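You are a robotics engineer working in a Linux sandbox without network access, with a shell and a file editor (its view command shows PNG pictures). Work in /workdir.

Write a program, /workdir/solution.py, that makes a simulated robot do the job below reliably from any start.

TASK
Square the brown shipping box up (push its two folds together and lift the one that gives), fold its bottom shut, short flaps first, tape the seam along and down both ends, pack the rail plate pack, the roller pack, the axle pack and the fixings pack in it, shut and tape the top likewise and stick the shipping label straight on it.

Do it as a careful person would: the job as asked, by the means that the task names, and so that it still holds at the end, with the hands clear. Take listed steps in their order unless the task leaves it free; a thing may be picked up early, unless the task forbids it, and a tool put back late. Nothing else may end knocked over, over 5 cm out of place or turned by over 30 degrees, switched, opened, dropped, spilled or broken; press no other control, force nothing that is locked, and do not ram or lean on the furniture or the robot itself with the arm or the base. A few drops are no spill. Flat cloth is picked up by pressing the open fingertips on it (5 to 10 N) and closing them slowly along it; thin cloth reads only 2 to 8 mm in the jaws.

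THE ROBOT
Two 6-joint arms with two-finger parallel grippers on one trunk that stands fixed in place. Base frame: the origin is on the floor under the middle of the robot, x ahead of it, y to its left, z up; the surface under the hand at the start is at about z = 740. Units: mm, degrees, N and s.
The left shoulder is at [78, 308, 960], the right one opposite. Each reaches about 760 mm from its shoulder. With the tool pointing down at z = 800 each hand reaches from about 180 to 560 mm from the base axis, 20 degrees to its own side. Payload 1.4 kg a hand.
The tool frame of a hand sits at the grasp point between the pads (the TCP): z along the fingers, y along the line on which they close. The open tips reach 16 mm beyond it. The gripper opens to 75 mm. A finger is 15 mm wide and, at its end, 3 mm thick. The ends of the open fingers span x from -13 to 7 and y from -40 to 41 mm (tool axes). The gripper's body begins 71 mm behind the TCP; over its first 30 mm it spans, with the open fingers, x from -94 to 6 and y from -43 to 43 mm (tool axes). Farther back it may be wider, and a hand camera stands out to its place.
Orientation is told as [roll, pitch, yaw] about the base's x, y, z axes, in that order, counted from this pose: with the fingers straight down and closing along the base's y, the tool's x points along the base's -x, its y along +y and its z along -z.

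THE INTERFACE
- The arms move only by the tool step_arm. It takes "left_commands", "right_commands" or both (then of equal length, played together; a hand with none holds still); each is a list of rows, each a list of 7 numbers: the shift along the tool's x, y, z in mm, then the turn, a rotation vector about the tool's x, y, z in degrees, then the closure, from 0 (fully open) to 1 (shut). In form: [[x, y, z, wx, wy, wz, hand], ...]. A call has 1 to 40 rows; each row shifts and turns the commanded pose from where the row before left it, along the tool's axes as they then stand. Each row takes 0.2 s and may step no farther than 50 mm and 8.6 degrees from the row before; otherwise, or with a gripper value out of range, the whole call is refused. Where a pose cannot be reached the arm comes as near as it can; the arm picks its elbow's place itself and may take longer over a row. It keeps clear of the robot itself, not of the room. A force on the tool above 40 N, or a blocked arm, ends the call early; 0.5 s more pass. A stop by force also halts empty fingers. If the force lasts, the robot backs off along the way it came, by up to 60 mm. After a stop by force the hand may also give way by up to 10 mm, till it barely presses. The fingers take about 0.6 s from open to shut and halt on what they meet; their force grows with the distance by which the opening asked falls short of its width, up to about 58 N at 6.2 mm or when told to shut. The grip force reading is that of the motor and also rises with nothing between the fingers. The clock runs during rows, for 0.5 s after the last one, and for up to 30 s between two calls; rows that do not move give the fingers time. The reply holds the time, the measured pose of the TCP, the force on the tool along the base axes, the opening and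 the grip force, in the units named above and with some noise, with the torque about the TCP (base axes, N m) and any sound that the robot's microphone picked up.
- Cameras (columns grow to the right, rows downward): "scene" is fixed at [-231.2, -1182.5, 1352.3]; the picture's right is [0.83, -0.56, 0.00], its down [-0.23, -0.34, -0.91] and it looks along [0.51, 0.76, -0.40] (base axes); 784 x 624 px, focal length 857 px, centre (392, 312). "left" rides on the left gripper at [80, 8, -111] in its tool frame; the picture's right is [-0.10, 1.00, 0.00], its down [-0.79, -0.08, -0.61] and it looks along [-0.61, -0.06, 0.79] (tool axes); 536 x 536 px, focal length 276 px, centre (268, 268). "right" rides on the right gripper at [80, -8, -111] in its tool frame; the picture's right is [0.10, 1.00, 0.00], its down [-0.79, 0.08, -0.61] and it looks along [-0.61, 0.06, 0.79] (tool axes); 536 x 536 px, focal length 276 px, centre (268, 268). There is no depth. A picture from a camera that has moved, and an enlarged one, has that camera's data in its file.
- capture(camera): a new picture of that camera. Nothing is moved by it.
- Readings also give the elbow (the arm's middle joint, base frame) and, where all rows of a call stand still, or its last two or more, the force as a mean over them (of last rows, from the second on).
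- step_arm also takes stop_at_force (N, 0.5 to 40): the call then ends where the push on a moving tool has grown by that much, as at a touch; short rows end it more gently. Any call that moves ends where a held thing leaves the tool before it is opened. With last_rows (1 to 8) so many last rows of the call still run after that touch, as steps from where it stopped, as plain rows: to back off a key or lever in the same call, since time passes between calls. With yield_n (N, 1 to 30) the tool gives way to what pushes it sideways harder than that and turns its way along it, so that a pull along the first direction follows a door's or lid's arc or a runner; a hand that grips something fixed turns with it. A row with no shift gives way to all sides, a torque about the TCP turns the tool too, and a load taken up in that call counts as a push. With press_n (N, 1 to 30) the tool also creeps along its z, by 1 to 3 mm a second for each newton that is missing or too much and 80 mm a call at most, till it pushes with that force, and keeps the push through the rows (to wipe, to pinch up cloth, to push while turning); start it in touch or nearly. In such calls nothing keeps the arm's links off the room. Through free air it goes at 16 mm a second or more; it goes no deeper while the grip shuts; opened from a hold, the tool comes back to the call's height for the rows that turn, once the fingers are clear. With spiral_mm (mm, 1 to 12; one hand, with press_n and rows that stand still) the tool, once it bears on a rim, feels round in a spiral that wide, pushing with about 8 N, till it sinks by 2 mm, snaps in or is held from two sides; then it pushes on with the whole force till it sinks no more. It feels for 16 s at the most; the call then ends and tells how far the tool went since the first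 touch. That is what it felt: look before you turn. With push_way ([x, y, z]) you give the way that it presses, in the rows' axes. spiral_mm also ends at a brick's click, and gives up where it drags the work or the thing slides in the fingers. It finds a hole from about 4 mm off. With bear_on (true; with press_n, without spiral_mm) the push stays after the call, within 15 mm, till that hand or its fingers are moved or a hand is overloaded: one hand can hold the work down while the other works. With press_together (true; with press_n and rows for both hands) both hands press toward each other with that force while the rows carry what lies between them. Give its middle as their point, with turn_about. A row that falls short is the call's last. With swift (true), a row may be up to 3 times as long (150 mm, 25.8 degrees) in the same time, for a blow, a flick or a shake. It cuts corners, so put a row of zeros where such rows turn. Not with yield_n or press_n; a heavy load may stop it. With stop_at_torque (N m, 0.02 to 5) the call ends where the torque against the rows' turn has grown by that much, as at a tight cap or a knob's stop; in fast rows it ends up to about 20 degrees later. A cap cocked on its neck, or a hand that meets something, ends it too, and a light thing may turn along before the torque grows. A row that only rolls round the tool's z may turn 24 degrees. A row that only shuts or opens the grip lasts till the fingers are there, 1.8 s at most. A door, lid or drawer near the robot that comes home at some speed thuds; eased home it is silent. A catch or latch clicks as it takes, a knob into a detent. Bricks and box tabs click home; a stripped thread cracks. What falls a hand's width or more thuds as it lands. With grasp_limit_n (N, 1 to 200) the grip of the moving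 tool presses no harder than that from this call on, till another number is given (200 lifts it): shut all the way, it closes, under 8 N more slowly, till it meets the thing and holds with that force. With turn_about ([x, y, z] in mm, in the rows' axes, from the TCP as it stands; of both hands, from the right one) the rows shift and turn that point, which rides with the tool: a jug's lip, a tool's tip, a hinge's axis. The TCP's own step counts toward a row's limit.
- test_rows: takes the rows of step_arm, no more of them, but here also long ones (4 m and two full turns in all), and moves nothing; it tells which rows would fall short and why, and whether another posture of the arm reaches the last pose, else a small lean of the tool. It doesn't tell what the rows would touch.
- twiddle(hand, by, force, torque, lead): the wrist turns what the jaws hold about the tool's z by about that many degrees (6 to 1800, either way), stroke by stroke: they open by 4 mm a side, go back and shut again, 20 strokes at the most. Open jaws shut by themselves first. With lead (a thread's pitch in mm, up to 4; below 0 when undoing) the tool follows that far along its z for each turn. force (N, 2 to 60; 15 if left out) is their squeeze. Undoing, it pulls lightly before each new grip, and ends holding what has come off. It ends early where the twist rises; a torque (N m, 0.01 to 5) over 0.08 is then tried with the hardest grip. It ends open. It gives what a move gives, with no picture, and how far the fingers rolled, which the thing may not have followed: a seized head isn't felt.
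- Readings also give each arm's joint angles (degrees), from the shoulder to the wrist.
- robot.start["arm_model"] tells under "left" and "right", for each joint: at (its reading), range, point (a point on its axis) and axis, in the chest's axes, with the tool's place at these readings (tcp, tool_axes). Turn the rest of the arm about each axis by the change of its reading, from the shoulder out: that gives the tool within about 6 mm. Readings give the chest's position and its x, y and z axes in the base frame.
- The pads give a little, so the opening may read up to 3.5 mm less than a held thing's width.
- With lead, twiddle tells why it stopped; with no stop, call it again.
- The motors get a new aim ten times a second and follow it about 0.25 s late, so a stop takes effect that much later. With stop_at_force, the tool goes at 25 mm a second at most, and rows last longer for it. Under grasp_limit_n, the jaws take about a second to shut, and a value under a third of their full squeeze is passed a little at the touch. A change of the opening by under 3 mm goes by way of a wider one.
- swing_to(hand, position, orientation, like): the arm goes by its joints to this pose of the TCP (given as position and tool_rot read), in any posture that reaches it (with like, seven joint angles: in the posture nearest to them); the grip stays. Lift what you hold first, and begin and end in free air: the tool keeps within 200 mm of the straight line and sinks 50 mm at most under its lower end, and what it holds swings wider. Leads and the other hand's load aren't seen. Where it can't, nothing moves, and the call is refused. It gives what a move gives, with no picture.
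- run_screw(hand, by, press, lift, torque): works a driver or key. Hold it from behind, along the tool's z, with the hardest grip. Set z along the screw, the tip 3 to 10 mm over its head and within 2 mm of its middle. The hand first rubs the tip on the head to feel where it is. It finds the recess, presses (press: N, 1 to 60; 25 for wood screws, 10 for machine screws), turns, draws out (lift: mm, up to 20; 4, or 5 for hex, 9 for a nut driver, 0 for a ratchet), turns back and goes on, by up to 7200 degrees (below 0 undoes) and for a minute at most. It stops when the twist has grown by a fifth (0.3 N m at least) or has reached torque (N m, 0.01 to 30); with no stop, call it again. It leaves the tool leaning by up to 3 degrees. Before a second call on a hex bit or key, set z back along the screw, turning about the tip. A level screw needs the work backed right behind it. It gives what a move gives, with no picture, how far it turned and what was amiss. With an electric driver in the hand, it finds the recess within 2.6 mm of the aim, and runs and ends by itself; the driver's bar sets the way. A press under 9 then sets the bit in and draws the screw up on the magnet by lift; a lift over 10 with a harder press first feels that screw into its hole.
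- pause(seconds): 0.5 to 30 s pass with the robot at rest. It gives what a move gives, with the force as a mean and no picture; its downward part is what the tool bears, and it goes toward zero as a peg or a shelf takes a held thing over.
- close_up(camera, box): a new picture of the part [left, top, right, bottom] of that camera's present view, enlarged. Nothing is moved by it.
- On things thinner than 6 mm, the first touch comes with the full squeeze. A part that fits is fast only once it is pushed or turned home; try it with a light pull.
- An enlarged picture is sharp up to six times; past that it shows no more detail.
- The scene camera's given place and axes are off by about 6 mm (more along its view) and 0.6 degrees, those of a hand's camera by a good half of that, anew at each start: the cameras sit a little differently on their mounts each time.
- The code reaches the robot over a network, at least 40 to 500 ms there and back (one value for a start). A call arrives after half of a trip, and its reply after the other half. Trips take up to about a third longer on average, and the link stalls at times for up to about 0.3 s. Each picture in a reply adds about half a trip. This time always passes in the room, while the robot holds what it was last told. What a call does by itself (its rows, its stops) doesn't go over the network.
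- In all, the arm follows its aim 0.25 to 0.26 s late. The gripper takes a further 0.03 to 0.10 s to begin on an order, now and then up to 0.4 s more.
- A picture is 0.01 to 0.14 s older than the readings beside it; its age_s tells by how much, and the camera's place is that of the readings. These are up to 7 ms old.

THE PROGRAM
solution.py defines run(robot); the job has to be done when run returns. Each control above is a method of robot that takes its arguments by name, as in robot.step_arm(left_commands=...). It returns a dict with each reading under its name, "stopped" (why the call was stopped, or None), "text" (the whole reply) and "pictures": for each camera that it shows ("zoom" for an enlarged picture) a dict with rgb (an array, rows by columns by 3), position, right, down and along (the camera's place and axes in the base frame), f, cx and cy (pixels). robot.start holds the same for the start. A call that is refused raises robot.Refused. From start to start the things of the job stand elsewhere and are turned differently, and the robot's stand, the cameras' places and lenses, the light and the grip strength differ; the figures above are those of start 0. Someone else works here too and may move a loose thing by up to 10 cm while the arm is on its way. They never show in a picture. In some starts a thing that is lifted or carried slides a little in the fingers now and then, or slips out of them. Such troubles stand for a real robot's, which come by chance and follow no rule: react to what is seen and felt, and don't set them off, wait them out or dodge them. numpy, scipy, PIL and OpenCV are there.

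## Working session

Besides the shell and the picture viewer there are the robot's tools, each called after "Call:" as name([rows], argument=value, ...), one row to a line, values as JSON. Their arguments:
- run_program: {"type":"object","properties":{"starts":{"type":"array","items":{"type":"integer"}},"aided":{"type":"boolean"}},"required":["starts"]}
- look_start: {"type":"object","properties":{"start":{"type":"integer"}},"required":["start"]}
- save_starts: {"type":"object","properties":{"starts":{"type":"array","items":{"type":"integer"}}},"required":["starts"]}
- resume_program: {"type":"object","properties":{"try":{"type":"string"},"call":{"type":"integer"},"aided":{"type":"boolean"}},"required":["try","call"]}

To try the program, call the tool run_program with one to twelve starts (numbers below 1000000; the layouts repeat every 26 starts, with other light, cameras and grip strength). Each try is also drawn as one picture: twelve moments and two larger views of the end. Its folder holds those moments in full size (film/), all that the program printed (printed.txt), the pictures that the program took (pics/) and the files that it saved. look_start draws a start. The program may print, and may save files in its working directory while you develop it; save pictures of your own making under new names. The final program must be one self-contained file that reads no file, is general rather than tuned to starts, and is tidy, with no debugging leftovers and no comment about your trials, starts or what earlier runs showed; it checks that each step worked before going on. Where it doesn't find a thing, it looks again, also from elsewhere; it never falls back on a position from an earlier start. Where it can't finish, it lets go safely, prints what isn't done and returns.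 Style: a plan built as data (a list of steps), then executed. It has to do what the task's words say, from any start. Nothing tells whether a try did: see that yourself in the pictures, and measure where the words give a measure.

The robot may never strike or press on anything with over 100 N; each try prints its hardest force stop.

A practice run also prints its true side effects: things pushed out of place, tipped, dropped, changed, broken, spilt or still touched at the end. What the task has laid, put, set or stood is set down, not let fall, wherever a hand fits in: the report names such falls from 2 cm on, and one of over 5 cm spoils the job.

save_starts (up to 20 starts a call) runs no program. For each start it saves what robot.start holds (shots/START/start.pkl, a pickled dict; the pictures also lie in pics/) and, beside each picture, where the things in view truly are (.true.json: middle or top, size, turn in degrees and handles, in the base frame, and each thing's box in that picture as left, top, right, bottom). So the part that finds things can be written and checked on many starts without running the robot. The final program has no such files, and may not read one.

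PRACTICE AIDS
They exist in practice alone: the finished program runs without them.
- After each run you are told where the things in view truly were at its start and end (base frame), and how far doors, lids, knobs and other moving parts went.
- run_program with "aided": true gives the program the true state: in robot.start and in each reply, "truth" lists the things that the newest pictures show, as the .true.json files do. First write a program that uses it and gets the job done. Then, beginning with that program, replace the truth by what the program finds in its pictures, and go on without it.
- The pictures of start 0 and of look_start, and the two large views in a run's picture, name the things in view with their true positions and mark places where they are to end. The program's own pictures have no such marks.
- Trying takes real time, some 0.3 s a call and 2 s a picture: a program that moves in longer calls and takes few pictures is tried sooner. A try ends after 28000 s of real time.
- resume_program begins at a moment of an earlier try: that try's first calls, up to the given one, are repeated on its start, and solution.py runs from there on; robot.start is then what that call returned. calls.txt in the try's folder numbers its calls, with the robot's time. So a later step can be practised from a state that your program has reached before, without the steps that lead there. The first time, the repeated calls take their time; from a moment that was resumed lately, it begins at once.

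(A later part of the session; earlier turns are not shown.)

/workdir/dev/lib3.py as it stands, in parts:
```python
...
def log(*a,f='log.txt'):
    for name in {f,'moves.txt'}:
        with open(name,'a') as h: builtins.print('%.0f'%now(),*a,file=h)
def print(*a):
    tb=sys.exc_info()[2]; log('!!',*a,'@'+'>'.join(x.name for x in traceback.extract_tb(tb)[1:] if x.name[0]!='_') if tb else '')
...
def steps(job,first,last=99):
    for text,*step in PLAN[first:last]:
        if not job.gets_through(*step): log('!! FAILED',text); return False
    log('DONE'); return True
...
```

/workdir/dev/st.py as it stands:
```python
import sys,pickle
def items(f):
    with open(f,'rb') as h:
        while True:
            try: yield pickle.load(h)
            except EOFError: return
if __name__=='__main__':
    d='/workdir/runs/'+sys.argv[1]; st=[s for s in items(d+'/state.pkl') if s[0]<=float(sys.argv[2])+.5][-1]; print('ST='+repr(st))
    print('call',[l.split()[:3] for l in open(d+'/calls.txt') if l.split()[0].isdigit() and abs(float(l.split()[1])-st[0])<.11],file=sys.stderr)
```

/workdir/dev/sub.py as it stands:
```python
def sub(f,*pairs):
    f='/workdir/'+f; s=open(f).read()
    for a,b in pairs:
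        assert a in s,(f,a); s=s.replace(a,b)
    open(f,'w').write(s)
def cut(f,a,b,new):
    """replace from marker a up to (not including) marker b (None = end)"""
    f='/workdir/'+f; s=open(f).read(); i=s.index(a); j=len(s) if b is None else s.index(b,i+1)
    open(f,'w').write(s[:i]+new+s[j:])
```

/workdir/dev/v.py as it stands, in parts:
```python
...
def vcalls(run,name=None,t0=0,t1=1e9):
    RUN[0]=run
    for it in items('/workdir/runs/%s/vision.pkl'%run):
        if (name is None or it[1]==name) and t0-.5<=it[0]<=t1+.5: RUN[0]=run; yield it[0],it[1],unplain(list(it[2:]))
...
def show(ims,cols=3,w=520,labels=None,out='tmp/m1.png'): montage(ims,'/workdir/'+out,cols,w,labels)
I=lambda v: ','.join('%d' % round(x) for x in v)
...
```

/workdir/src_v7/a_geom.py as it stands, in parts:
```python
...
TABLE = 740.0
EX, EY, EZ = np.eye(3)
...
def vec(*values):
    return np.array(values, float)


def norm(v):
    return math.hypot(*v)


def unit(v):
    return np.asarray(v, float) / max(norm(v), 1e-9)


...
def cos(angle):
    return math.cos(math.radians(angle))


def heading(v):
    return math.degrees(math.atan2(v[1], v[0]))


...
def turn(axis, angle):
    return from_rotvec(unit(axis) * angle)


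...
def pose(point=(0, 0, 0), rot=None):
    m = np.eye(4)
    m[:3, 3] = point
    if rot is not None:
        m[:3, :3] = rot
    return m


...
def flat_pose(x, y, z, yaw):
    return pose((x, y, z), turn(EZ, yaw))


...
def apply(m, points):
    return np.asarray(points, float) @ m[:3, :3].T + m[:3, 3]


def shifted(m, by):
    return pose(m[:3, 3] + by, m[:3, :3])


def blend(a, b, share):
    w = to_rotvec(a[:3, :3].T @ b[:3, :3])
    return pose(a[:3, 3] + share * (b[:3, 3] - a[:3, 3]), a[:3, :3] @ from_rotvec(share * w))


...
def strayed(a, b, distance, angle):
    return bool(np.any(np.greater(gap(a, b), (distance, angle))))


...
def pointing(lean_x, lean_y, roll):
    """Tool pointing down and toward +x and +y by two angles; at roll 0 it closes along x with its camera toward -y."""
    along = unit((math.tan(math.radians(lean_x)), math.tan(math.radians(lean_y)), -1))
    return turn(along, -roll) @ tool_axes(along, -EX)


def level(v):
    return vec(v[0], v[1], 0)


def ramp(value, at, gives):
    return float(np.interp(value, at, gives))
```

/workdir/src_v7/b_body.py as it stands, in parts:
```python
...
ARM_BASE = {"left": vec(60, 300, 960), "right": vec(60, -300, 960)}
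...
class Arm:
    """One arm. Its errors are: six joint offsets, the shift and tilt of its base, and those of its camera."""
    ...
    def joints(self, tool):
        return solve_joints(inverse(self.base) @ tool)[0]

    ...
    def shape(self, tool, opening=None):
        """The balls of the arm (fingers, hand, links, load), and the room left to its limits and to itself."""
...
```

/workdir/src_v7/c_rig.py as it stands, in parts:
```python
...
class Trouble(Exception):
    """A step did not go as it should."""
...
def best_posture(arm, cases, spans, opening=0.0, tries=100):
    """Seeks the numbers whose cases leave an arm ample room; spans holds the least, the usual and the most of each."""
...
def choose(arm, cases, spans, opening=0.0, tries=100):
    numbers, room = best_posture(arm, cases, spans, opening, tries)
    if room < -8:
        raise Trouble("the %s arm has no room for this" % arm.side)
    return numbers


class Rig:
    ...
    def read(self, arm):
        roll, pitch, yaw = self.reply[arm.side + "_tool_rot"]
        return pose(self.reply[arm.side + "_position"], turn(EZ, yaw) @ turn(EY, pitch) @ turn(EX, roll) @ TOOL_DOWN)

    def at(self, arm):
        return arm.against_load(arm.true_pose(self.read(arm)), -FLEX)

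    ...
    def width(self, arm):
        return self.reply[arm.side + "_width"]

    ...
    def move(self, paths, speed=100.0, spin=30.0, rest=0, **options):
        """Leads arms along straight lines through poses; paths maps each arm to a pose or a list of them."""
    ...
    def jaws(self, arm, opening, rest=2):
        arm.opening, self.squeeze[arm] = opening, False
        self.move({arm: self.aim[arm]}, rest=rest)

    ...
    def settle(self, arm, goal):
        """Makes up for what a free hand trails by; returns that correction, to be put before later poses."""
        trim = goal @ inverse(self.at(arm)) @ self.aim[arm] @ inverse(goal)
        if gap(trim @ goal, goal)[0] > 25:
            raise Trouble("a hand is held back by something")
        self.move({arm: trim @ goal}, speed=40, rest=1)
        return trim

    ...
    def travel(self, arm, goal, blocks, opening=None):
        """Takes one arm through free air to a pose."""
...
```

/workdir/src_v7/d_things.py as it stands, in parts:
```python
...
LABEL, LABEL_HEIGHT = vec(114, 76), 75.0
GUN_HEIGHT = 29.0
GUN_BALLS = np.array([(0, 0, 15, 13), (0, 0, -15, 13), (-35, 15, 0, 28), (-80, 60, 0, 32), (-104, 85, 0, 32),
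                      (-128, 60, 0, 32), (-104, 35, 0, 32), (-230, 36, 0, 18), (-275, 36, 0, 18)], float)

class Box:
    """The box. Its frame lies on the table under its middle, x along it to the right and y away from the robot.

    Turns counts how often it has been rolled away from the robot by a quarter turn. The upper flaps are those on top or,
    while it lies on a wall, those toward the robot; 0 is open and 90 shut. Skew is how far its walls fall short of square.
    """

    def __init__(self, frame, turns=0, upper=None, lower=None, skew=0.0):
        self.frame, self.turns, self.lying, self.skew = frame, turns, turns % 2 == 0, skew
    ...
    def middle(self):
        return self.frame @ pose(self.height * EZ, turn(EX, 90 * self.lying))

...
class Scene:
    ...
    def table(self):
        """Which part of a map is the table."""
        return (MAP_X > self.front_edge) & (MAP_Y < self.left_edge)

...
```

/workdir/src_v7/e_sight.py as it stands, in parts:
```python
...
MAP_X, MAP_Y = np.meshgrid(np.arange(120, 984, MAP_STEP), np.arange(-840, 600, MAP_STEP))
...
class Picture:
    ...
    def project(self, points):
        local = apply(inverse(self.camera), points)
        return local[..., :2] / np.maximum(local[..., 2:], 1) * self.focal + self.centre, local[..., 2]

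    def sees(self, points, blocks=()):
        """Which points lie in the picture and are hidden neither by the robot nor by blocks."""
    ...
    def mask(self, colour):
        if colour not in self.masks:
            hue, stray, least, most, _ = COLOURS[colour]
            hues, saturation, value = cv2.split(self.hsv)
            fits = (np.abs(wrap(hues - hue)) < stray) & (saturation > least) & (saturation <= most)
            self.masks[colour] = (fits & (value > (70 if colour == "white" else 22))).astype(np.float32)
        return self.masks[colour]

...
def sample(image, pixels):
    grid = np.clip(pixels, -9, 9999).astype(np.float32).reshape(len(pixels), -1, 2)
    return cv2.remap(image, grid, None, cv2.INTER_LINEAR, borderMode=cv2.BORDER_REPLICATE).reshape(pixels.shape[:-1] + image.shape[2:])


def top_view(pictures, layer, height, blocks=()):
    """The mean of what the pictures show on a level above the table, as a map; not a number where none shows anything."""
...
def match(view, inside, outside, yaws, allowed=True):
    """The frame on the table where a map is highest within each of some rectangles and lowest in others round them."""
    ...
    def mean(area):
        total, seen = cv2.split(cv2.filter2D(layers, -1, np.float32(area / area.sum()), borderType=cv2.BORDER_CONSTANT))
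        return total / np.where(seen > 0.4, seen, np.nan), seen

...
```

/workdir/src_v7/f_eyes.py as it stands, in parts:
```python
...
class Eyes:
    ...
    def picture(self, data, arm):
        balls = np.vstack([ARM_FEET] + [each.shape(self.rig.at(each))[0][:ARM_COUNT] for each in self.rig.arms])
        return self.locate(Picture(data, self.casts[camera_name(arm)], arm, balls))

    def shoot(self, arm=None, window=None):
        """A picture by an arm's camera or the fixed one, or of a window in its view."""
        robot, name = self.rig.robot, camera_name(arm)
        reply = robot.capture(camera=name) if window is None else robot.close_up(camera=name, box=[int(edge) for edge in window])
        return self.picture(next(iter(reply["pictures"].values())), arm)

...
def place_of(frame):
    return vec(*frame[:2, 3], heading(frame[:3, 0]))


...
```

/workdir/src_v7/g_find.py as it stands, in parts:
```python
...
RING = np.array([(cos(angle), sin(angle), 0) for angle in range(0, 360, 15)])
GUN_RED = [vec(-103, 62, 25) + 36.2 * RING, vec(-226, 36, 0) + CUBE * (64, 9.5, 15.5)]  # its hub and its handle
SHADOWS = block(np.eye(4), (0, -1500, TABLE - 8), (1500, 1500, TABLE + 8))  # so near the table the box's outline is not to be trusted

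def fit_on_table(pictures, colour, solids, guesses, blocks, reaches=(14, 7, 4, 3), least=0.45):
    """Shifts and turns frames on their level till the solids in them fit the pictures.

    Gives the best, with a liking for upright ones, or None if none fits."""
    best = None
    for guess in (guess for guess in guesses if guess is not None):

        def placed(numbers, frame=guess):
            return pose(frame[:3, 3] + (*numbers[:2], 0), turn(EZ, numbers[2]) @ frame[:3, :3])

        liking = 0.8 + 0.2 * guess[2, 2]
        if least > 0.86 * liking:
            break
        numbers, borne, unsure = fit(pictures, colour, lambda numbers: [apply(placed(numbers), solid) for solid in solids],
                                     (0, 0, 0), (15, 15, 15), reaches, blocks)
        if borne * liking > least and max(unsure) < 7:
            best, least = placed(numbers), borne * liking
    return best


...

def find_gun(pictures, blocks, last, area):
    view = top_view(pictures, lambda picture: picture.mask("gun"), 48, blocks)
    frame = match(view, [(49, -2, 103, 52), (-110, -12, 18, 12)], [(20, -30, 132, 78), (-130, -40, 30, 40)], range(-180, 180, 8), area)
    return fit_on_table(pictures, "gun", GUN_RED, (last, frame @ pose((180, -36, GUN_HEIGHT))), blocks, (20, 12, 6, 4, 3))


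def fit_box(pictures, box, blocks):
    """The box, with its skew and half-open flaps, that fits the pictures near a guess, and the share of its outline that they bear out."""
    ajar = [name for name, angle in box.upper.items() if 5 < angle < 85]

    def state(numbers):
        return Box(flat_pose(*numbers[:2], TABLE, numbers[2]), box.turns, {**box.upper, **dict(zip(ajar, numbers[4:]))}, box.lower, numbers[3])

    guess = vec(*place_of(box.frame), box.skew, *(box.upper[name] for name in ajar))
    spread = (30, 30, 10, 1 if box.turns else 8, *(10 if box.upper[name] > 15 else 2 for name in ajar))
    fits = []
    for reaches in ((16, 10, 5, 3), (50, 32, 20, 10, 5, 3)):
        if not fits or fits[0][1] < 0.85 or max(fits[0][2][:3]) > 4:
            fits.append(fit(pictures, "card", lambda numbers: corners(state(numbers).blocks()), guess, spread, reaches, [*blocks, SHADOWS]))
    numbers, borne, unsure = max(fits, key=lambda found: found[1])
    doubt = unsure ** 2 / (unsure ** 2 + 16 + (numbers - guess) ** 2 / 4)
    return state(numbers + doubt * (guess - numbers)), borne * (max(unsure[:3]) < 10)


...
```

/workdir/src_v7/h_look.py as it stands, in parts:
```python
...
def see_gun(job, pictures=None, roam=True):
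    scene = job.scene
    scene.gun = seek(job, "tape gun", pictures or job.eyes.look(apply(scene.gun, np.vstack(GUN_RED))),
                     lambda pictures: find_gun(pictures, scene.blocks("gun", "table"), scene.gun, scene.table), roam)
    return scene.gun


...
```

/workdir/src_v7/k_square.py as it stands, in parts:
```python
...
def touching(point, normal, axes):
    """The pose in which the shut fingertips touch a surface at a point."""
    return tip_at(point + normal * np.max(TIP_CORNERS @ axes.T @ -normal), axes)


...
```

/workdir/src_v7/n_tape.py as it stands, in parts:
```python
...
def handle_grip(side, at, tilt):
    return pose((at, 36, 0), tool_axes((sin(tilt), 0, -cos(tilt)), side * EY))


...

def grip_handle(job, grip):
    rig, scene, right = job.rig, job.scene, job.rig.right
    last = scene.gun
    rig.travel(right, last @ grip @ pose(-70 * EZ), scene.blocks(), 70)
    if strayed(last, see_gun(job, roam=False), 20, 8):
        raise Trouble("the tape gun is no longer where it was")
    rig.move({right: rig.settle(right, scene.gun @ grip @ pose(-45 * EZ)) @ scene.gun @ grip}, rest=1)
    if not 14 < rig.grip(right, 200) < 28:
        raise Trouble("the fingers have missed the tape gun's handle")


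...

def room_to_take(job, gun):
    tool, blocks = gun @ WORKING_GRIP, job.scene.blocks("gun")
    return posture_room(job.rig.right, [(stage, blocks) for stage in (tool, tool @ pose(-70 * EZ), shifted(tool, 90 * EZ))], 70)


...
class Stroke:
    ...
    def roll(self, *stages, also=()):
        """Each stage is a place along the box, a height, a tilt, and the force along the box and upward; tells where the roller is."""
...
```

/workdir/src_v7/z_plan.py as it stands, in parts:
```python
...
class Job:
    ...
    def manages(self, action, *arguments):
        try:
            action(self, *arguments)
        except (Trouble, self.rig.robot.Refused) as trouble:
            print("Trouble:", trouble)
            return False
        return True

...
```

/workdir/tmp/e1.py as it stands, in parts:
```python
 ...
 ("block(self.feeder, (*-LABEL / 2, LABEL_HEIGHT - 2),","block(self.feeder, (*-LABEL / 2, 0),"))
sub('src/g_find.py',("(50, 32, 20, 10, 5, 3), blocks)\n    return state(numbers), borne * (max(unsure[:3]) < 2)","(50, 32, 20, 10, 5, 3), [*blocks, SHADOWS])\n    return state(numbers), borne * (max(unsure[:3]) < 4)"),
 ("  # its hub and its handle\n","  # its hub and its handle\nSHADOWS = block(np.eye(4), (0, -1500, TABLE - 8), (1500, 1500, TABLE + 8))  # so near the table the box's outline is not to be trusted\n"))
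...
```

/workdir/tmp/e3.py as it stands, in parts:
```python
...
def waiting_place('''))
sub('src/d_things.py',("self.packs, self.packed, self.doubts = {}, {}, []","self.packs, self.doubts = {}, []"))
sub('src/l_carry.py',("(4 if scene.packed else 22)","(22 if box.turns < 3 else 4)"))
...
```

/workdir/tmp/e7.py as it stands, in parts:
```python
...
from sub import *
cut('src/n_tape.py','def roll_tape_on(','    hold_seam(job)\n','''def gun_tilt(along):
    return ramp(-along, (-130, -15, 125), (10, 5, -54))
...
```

```bash
cd /workdir && cat dev/sub.py && python3 - <<'E'
exec(open('dev/sub.py').read())
s=open('src/g_find.py').read()
a=s.index('def find_gun'); b=s.index('def fit_box')
s=s[:a]+'''def colour_share(pictures, colour, points, blocks):
    """The share of some points that have a colour where the pictures show them."""
    seen = [sample(picture.mask(colour), picture.project(points)[0])[picture.sees(points, blocks)] for picture in pictures]
    return np.concatenate([[0], *seen]).mean()


def find_gun(pictures, blocks, last, area):
    """Finds the gun by its red handle and hub or, if it lies upside down, by the handle and the rim of its roll."""
    handle, round_handle, reaches = (-110, -12, 18, 12), (-130, -40, 30, 40), (20, 12, 6, 4, 3)
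    lasts = [last if last is not None and last[2, 2] * up > 0 else None for up in (1, -1)]
    red = top_view(pictures, lambda picture: picture.mask("gun"), 48, blocks)
    frame = match(red, [(49, -2, 103, 52), handle], [(20, -30, 132, 78), round_handle], range(-180, 180, 8), area)
    gun = fit_on_table(pictures, "gun", GUN_RED, (lasts[0], frame @ pose((180, -36, GUN_HEIGHT))), blocks, reaches)
    if gun is not None and colour_share(pictures, "gun", apply(gun, HUB + 25 * RING), blocks) > 0.3:
        return gun
    view = red + 0.6 * top_view(pictures, lambda picture: picture.mask("tape"), 30, blocks)
    frame = match(view, [(30, -70, 122, 22), handle], [(0, -100, 152, 52), round_handle], range(-180, 180, 8), area & (red > 0.3))
    gun = fit_on_table(pictures, "gun", GUN_RED[1:], (lasts[1], frame @ pose((180, -36, GUN_HEIGHT)) @ GUN_OVER), blocks, reaches, least=0.6)
    if gun is not None and colour_share(pictures, "tape", apply(gun, HUB * (1, 1, -1) + 46 * RING[3:10]), blocks) > 0.4:
        return gun
    return None


'''+s[b:]
s=s.replace('GUN_RED = [vec(-103, 62, 25) + 36.2 * RING','GUN_RED = [HUB + 36.2 * RING')
s=s.replace('''    return state(numbers + doubt * (guess - numbers)), borne * (max(unsure[:3]) < 10)''','''    expected = borne > 0.9 and norm((numbers - guess)[:3]) < 12
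    return state(numbers + doubt * (guess - numbers)), borne * (max(unsure[:3]) < (20 if expected else 10))''')
open('src/g_find.py','w').write(s)
s=open('src/d_things.py').read()
s=s.replace('GUN_HEIGHT = 29.0\n','GUN_HEIGHT, HUB = 29.0, vec(-103, 62, 25)\nGUN_OVER = pose((0, 72, 0), turn(EX, 180))  # half a turn about its handle\n')
open('src/d_things.py','w').write(s)
E
cat > tmp/g5.py <<'E'
exec(open('dev/v.py').read())
import re
for run in sys.argv[1:]:
    L=[l for l in open('runs/%s/log.txt'%run) if re.match(r'\d+   gun \d',l)]
    for k,((t,n,a),l) in enumerate(zip(vcalls(run,'find_gun',0,830),L)):
        t0=time.time(); r=find_gun(*a); now='NONE' if r is None else I(place_of(r))+(' DOWN' if r[2,2]<0 else '')
        if now!=l.split()[3]: print(run[-2:],l.strip()[:40],'->',now,'%.1fs'%(time.time()-t0),flush=True)
E
(timeout 550 python3 tmp/g5.py 063_start72 057_start39 063_start70 063_start54 > tmp/o1.txt 2>&1 &  timeout 550 python3 tmp/g5.py 063_start93 063_start55 063_start56 063_start57 063_start69 063_start73 > tmp/o2.txt 2>&1; wait); cat tmp/o1.txt tmp/o2.txt
```

```text
def sub(f,*pairs):
    f='/workdir/'+f; s=open(f).read()
    for a,b in pairs:
        assert a in s,(f,a); s=s.replace(a,b)
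    open(f,'w').write(s)
def cut(f,a,b,new):
    """replace from marker a up to (not including) marker b (None = end)"""
    f='/workdir/'+f; s=open(f).read(); i=s.index(a); j=len(s) if b is None else s.index(b,i+1)
    open(f,'w').write(s[:i]+new+s[j:])
Traceback (most recent call last):
  File "/workdir/tmp/g5.py", line 6, in <module>
    t0=time.time(); r=find_gun(*a); now='NONE' if r is None else I(place_of(r))+(' DOWN' if r[2,2]<0 else '')
                      ~~~~~~~~^^^^
TypeError: find_gun() missing 2 required positional arguments: 'last' and 'area'
```

```bash
cd /workdir && cat > tmp/g3.py <<'E'
exec(open('dev/v.py').read())
ims=[]
for t0,t1 in ((679,681),(719,721)):
    c=[x for x in vcalls('063_start72','find_gun',t0,t1)][-1]
    pictures,blocks,last,area=c[2]
    red = top_view(pictures, lambda picture: picture.mask("gun"), 48, blocks); tp=top_view(pictures, lambda picture: picture.mask("tape"), 30, blocks)
    ims.append(np.uint8(255*np.dstack([np.isnan(red)*.5,np.nan_to_num(tp),np.nan_to_num(red)]))[::-1])
    handle, round_handle, reaches = (-110, -12, 18, 12), (-130, -40, 30, 40), (20, 12, 6, 4, 3)
    frame = match(red+.6*tp, [(30, -70, 122, 22), handle], [(0, -100, 152, 52), round_handle], range(-180, 180, 8), area & (red > 0.3)); print(place_of(frame))
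    gun = fit_on_table(pictures, "gun", GUN_RED[1:], ( frame @ pose((180, -36, GUN_HEIGHT)) @ GUN_OVER,), blocks, reaches, least=0.1); print(gun is not None and place_of(gun))
print(MAP_X.min(),MAP_X.max(),MAP_Y.min(),MAP_Y.max())
c=[x for x in vcalls('057_start39','find_gun',430,460)][-1]
ims+=[p.raw[...,::-1] for p in c[2][0][:3]]
show(ims,3,400)
E
python3 tmp/g3.py
```

```text
[ 692. -400.  -92.]
False
[ 692. -400.  -92.]
False
120.0 980.0 -840.0 596.0
```

View /workdir/tmp/m1.png

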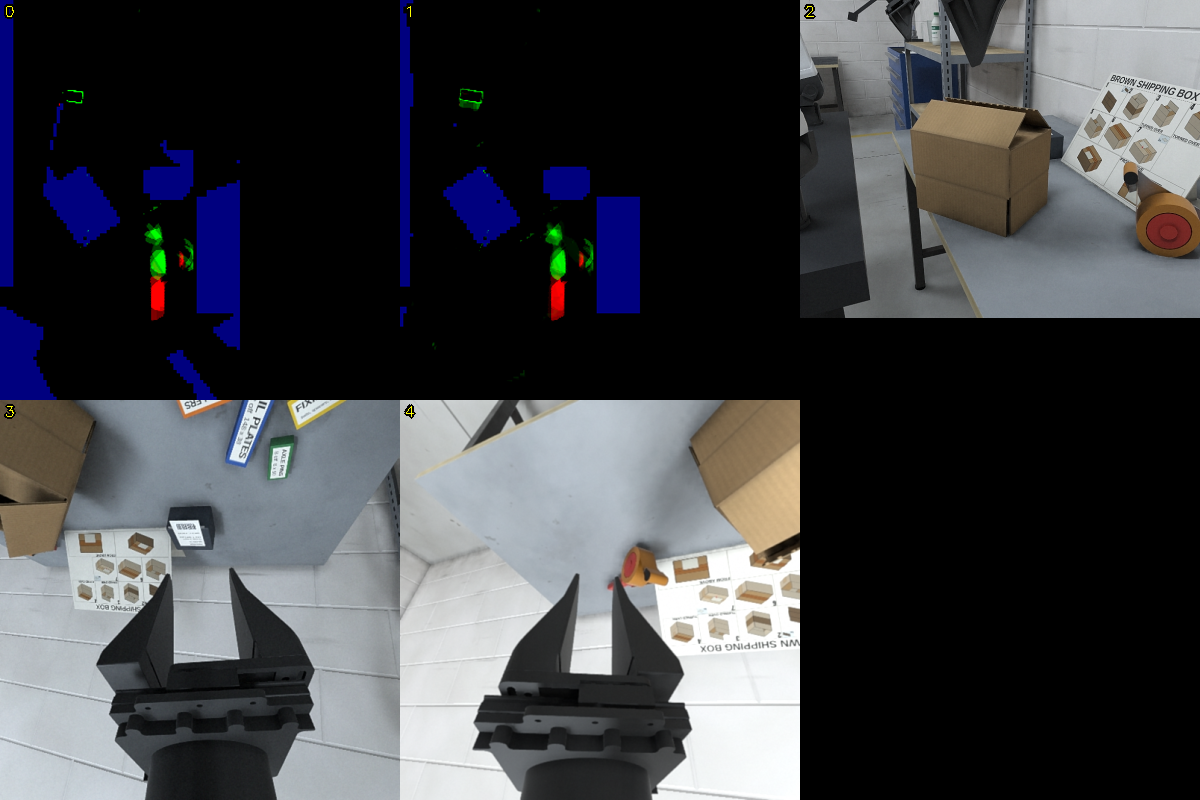

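```bash
cd /workdir && python3 - <<'E'
exec(open('dev/sub.py').read())
cut('src/g_find.py','def colour_share','def fit_box','''def colour_share(pictures, colour, points, blocks):
    """The share of some points that have a colour where the pictures show them."""
    seen = [sample(picture.mask(colour), picture.project(points)[0])[picture.sees(points, blocks)] for picture in pictures]
    return np.concatenate([[0], *seen]).mean()


def find_gun(pictures, blocks, last, area):
    """Finds the gun by its red handle and hub or, if it has fallen otherwise, by the handle and the end at which the roll is."""
    red, reaches = top_view(pictures, lambda picture: picture.mask("gun"), 48, blocks), (20, 12, 6, 4, 3)
    lasts = [] if last is None else [last]
    frame = match(red, [(49, -2, 103, 52), (-110, -12, 18, 12)], [(20, -30, 132, 78), (-130, -40, 30, 40)], range(-180, 180, 8), area)
    gun = fit_on_table(pictures, "gun", GUN_RED, filter(face_up, [*lasts, frame @ pose((180, -36, GUN_HEIGHT))]), blocks, reaches)
    if gun is not None and colour_share(pictures, "gun", apply(gun, HUB + 25 * RING), blocks) > 0.3:
        return gun
    frame = match(red, [(-55, -9, 0, 9), (0, -9, 55, 9)], [(-75, -40, 75, 40)], range(0, 180, 6), area)
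    guesses = lasts + [frame @ pose(rot=turn(EZ, yaw)) @ rest for rest in FALLEN_GUNS for yaw in (0, 180)]
    guesses = [gun for gun in guesses if not face_up(gun) and colour_share(pictures, "tape", apply(gun, level(HUB) + 50 * RING), blocks) > 0.2]
    return fit_on_table(pictures, "gun", GUN_RED[1:], guesses, blocks, reaches)


''')
sub('src/g_find.py',('liking = 0.8 + 0.2 * guess[2, 2]','liking = 0.8 + 0.2 * abs(guess[2, 2])'),
 ('SHADOWS = block','''# The gun upside down, and on its edge, from the point of the table under its handle's middle.
FALLEN_GUNS = [pose((226, -36, GUN_HEIGHT - 2)) @ GUN_OVER, pose(33 * EZ, turn(EY, -21.5) @ turn(EX, -90)) @ pose((226, -36, 0))]
SHADOWS = block'''))
sub('src/d_things.py',('class Box:','''def face_up(frame):
    return frame[2, 2] > 0.5


class Box:'''))
E
cat > tmp/g5.py <<'E'
exec(open('dev/v.py').read())
import re
for run in sys.argv[1:]:
    L=[l for l in open('runs/%s/log.txt'%run) if re.match(r'\d+   gun \d',l)]
    for k,((t,n,a),l) in enumerate(zip(vcalls(run,'find_gun',0,800),L)):
        a=list(a)+[None,True][len(a)-2:]
        t0=time.time(); r=find_gun(*a); now='NONE' if r is None else I(place_of(r))+(' z%.1f'%r[2,2] if r[2,2]<0.5 else '')
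        if now!=l.split()[3]: print(run[-2:],l.strip()[:40],'->',now,'%.1fs'%(time.time()-t0),flush=True)
E
(timeout 550 python3 tmp/g5.py 063_start72 > tmp/o1.txt 2>&1 &  timeout 550 python3 tmp/g5.py 057_start39 > tmp/o2.txt 2>&1; wait); cat tmp/o1.txt tmp/o2.txt
```

```text
72 680   gun 3 NONE q0.20/9.3 [] -> 675,-240,90 z-1.0 1.9s
72 680   gun 3 NONE q0.19/9.7 [] -> 677,-239,90 z-1.0 2.1s
72 689   gun 3 NONE q0.20/9.2 [] -> 677,-239,90 z-1.0 2.0s
72 790   gun 3 NONE q0.20/9.3 [] -> 680,-238,89 z-1.0 1.7s
72 790   gun 3 NONE q0.18/9.4 [] -> 680,-238,89 z-1.0 1.6s
72 798   gun 3 NONE q0.18/9.2 [] -> 677,-239,90 z-1.0 1.7s
39 65   gun 16 750,-569,-7  q0.92/0.8 -> 751,-568,-6 3.1s
39 352   gun 3 NONE q0.60/11.8 [] -> 751,-568,-6 1.1s
39 352   gun 3 NONE q0.65/11.9 [] -> 751,-568,-6 1.3s
39 384   gun 2 NONE q0.74/10.4 [] -> 602,-436,41 1.2s
39 384   gun 3 NONE q0.74/10.4 [] -> 601,-435,41 1.2s
```

```bash
cd /workdir && python3 - <<'E'
exec(open('dev/sub.py').read())
cut('src/n_tape.py','def grip_handle','def room_to_take','''def handle_up(gun):
    """The frame in which grips are given, for a gun that lies either way up."""
    return gun if face_up(gun) else gun @ GUN_OVER


def expect_gun(job):
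    last = job.scene.gun
    if strayed(last, see_gun(job, roam=False), 20, 8):
        raise Trouble("the tape gun is no longer where it was")


def grip_handle(job, grip, force=200):
    rig, scene, right = job.rig, job.scene, job.rig.right
    rig.travel(right, handle_up(scene.gun) @ grip @ pose(-70 * EZ), scene.blocks(), 70)
    expect_gun(job)
    tool = handle_up(scene.gun) @ grip
    rig.move({right: rig.settle(right, tool @ pose(-45 * EZ)) @ tool}, rest=1)
    if not 14 < rig.grip(right, force) < 28:
        raise Trouble("the fingers have missed the tape gun's handle")


def release_handle(job, tool):
    job.rig.jaws(job.rig.right, 70)
    job.rig.move({job.rig.right: tool @ pose(-80 * EZ)}, rest=1)
    see_gun(job)


def sliding_grip(job, *guns):
    """The grip that suits some places of the gun, and its room."""
    blocks, found = job.scene.blocks("gun"), []
    for side, tilts in ((1, (-20, 25, 44)), (-1, (-35, 0, 30))):
        numbers, room = best_posture(job.rig.right, lambda *grip: [(handle_up(gun) @ handle_grip(side, *grip), blocks) for gun in guns],
                                     [(-265, -200, -190 if side > 0 else -225), tilts], 70, tries=50)
        found.append((handle_grip(side, *numbers), room))
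    return max(found, key=lambda way: way[1])


def drag_gun(job, way, force=8):
    """Presses the shut fingertips on the gun's roll and drags it along."""
    rig, scene, right = job.rig, job.scene, job.rig.right
    blocks = scene.blocks("gun")

    def pressing(share, up, *lean):
        top = apply(scene.gun, level(HUB)) + EZ * ramp(abs(scene.gun[2, 2]), (0, 1), (53, 26))
        return touching(top + share * way + up * EZ, EZ, turn(EZ, heading(top - ARM_BASE["right"])) @ pointing(*lean))

    lean = choose(right, lambda *lean: [(pressing(*stage, *lean), blocks) for stage in ((0, 0), (0, 45), (1, 0))], [(10, 30, 68), (-20, 0, 20), (-30, 0, 210)])
    rig.travel(right, pressing(0, 45, *lean), blocks + [(scene.gun @ pose(level(HUB)), vec(54, 54, 29))], 0)
    expect_gun(job)
    rig.move({right: [pressing(0, 0, *lean), right.pressing(pressing(0, 0, *lean), -force * EZ)]}, speed=50)
    rig.move({right: [right.pressing(pressing(share, 0, *lean), 0.4 * force * unit(way) - force * EZ) for share in (0.2, 0.6, 1)]}, speed=40, rest=1)
    rig.move({right: [rig.at(right), shifted(rig.at(right), 70 * EZ)]}, rest=1)
    see_gun(job)


def slide_gun(job, goal):
    """Slides and turns the gun on the table."""
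    rig, scene, right = job.rig, job.scene, job.rig.right
    grip, room = sliding_grip(job, scene.gun, goal)
    if room < -8:
        raise Trouble("the tape gun is out of reach")
    grip_handle(job, grip)
    scene.gun, tool = goal, handle_up(goal) @ grip
    rig.move({right: tool}, rest=2)
    rig.settle(right, tool)
    release_handle(job, tool)


def turn_gun_over(job, goal, force=12):
    """Lifts the gun by the very end of its handle, so loosely that it swings down, and lays it down the other way up."""
    rig, scene, right = job.rig, job.scene, job.rig.right
    grip = handle_grip(-1, -270, 0)
    grip_handle(job, grip, force)
    tool = handle_up(scene.gun) @ grip
    out = unit(level(tool[:3, 3] - ARM_BASE["right"]))

    def lifting(share):
        return pose(tool[:3, 3] + share * (270 * EZ + 70 * scene.gun[:3, 0]), turn(np.cross(out, EZ), 15 * share ** 3) @ tool[:3, :3])

    def laying(angle, up=0):
        return pose(apply(goal @ pose(rot=turn(EY, angle)), (-270, 36, 0)) + (up - 20 * (1 - cos(angle))) * EZ, (goal @ handle_grip(1, 0, 0.6 * angle))[:3, :3])

    rig.move({right: [lifting(share) for share in (0.4, 0.7, 1)]}, rest=3); snap(job)
    scene.gun = goal
    rig.move({right: laying(85, 45)}, rest=2); snap(job)
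    rig.move({right: [laying(angle) for angle in range(80, 39, -10)]}, rest=1); snap(job)
    rig.move({right: [laying(angle) for angle in range(30, -1, -10)]}, rest=1); snap(job)
    release_handle(job, laying(0))


''')
E
cat > tmp/e1.py <<'E'
def snap(job): job.eyes.shoot(); log('snap',NPIC[0]-1,'w',job.rig.width(job.rig.right),job.rig.reply['right_finger_force'])
def run(robot):
    job=Job(robot); s=job.scene
    if not steps(job,0,1): return
    A=flat_pose(620,-500,TABLE+GUN_HEIGHT,35); B=flat_pose(570,-580,TABLE+GUN_HEIGHT,-20)
    def test(job):
        slide_gun(job,A); snap(job)
        turn_gun_over(job,B)
    job.manages(test); snap(job); log('gun z',s.gun[2,2])
    def test2(job):
        slide_gun(job,A@GUN_OVER); snap(job)
        turn_gun_over(job,B)
    if s.gun[2,2]<0: job.manages(test2); snap(job)
    def test3(job):
        slide_gun(job,flat_pose(790,-640,TABLE+GUN_HEIGHT,-15)@(np.eye(4) if face_up(s.gun) else GUN_OVER)); snap(job)
        for f in (6,10):
            drag_gun(job,90*unit(level(ARM_BASE['right']-s.gun[:3,3])),f); snap(job)
    job.manages(test3)
E
dev/exp.sh < tmp/e1.py; cat > tmp/g6.py <<'E'
exec(open('dev/v.py').read())
R=Arm('right'); A=flat_pose(620,-500,TABLE+GUN_HEIGHT,35); goal=flat_pose(570,-580,TABLE+GUN_HEIGHT,-20)
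tool=A@handle_grip(-1,-270,0); out = unit(level(tool[:3, 3] - ARM_BASE["right"]))
def lifting(share): return pose(tool[:3, 3] + share * (270 * EZ + 70 * A[:3, 0]), turn(np.cross(out, EZ), 15 * share ** 3) @ tool[:3, :3])
def laying(angle, up=0): return pose(apply(goal @ pose(rot=turn(EY, angle)), (-270, 36, 0)) + (up - 20 * (1 - cos(angle))) * EZ, (goal @ handle_grip(1, 0, 0.6 * angle))[:3, :3])
for T in [lifting(s) for s in (0,.4,.7,.85,1)]+[blend(lifting(1),laying(85,45),s) for s in (.25,.5,.75,1)]+[laying(a) for a in (80,60,40,20,0)]: print(I(T[:3,3]),I(R.joints(T)),round(R.shape(T,20)[1]))
E
python3 tmp/g6.py
```

```text
built
378,-625,769 -51,52,80,49,-1,94 24
401,-609,877 -48,43,69,67,-1,97 21
418,-597,958 -45,39,59,78,-1,100 10
427,-591,998 -43,37,54,81,-1,102 7
436,-585,1039 -42,33,52,81,-2,103 7
467,-573,1045 -36,32,54,70,-7,78 14
498,-562,1052 -32,30,58,57,-8,51 17
529,-550,1058 -29,29,62,45,-4,23 20
560,-538,1065 -26,31,60,39,5,-4 19
538,-530,1018 -27,26,76,31,5,-5 35
455,-500,993 -28,15,90,40,4,-7 48
388,-475,938 -29,11,104,42,3,-8 46
344,-459,860 -29,17,114,39,1,-9 49
329,-454,769 -29,35,112,34,0,-9 54
```

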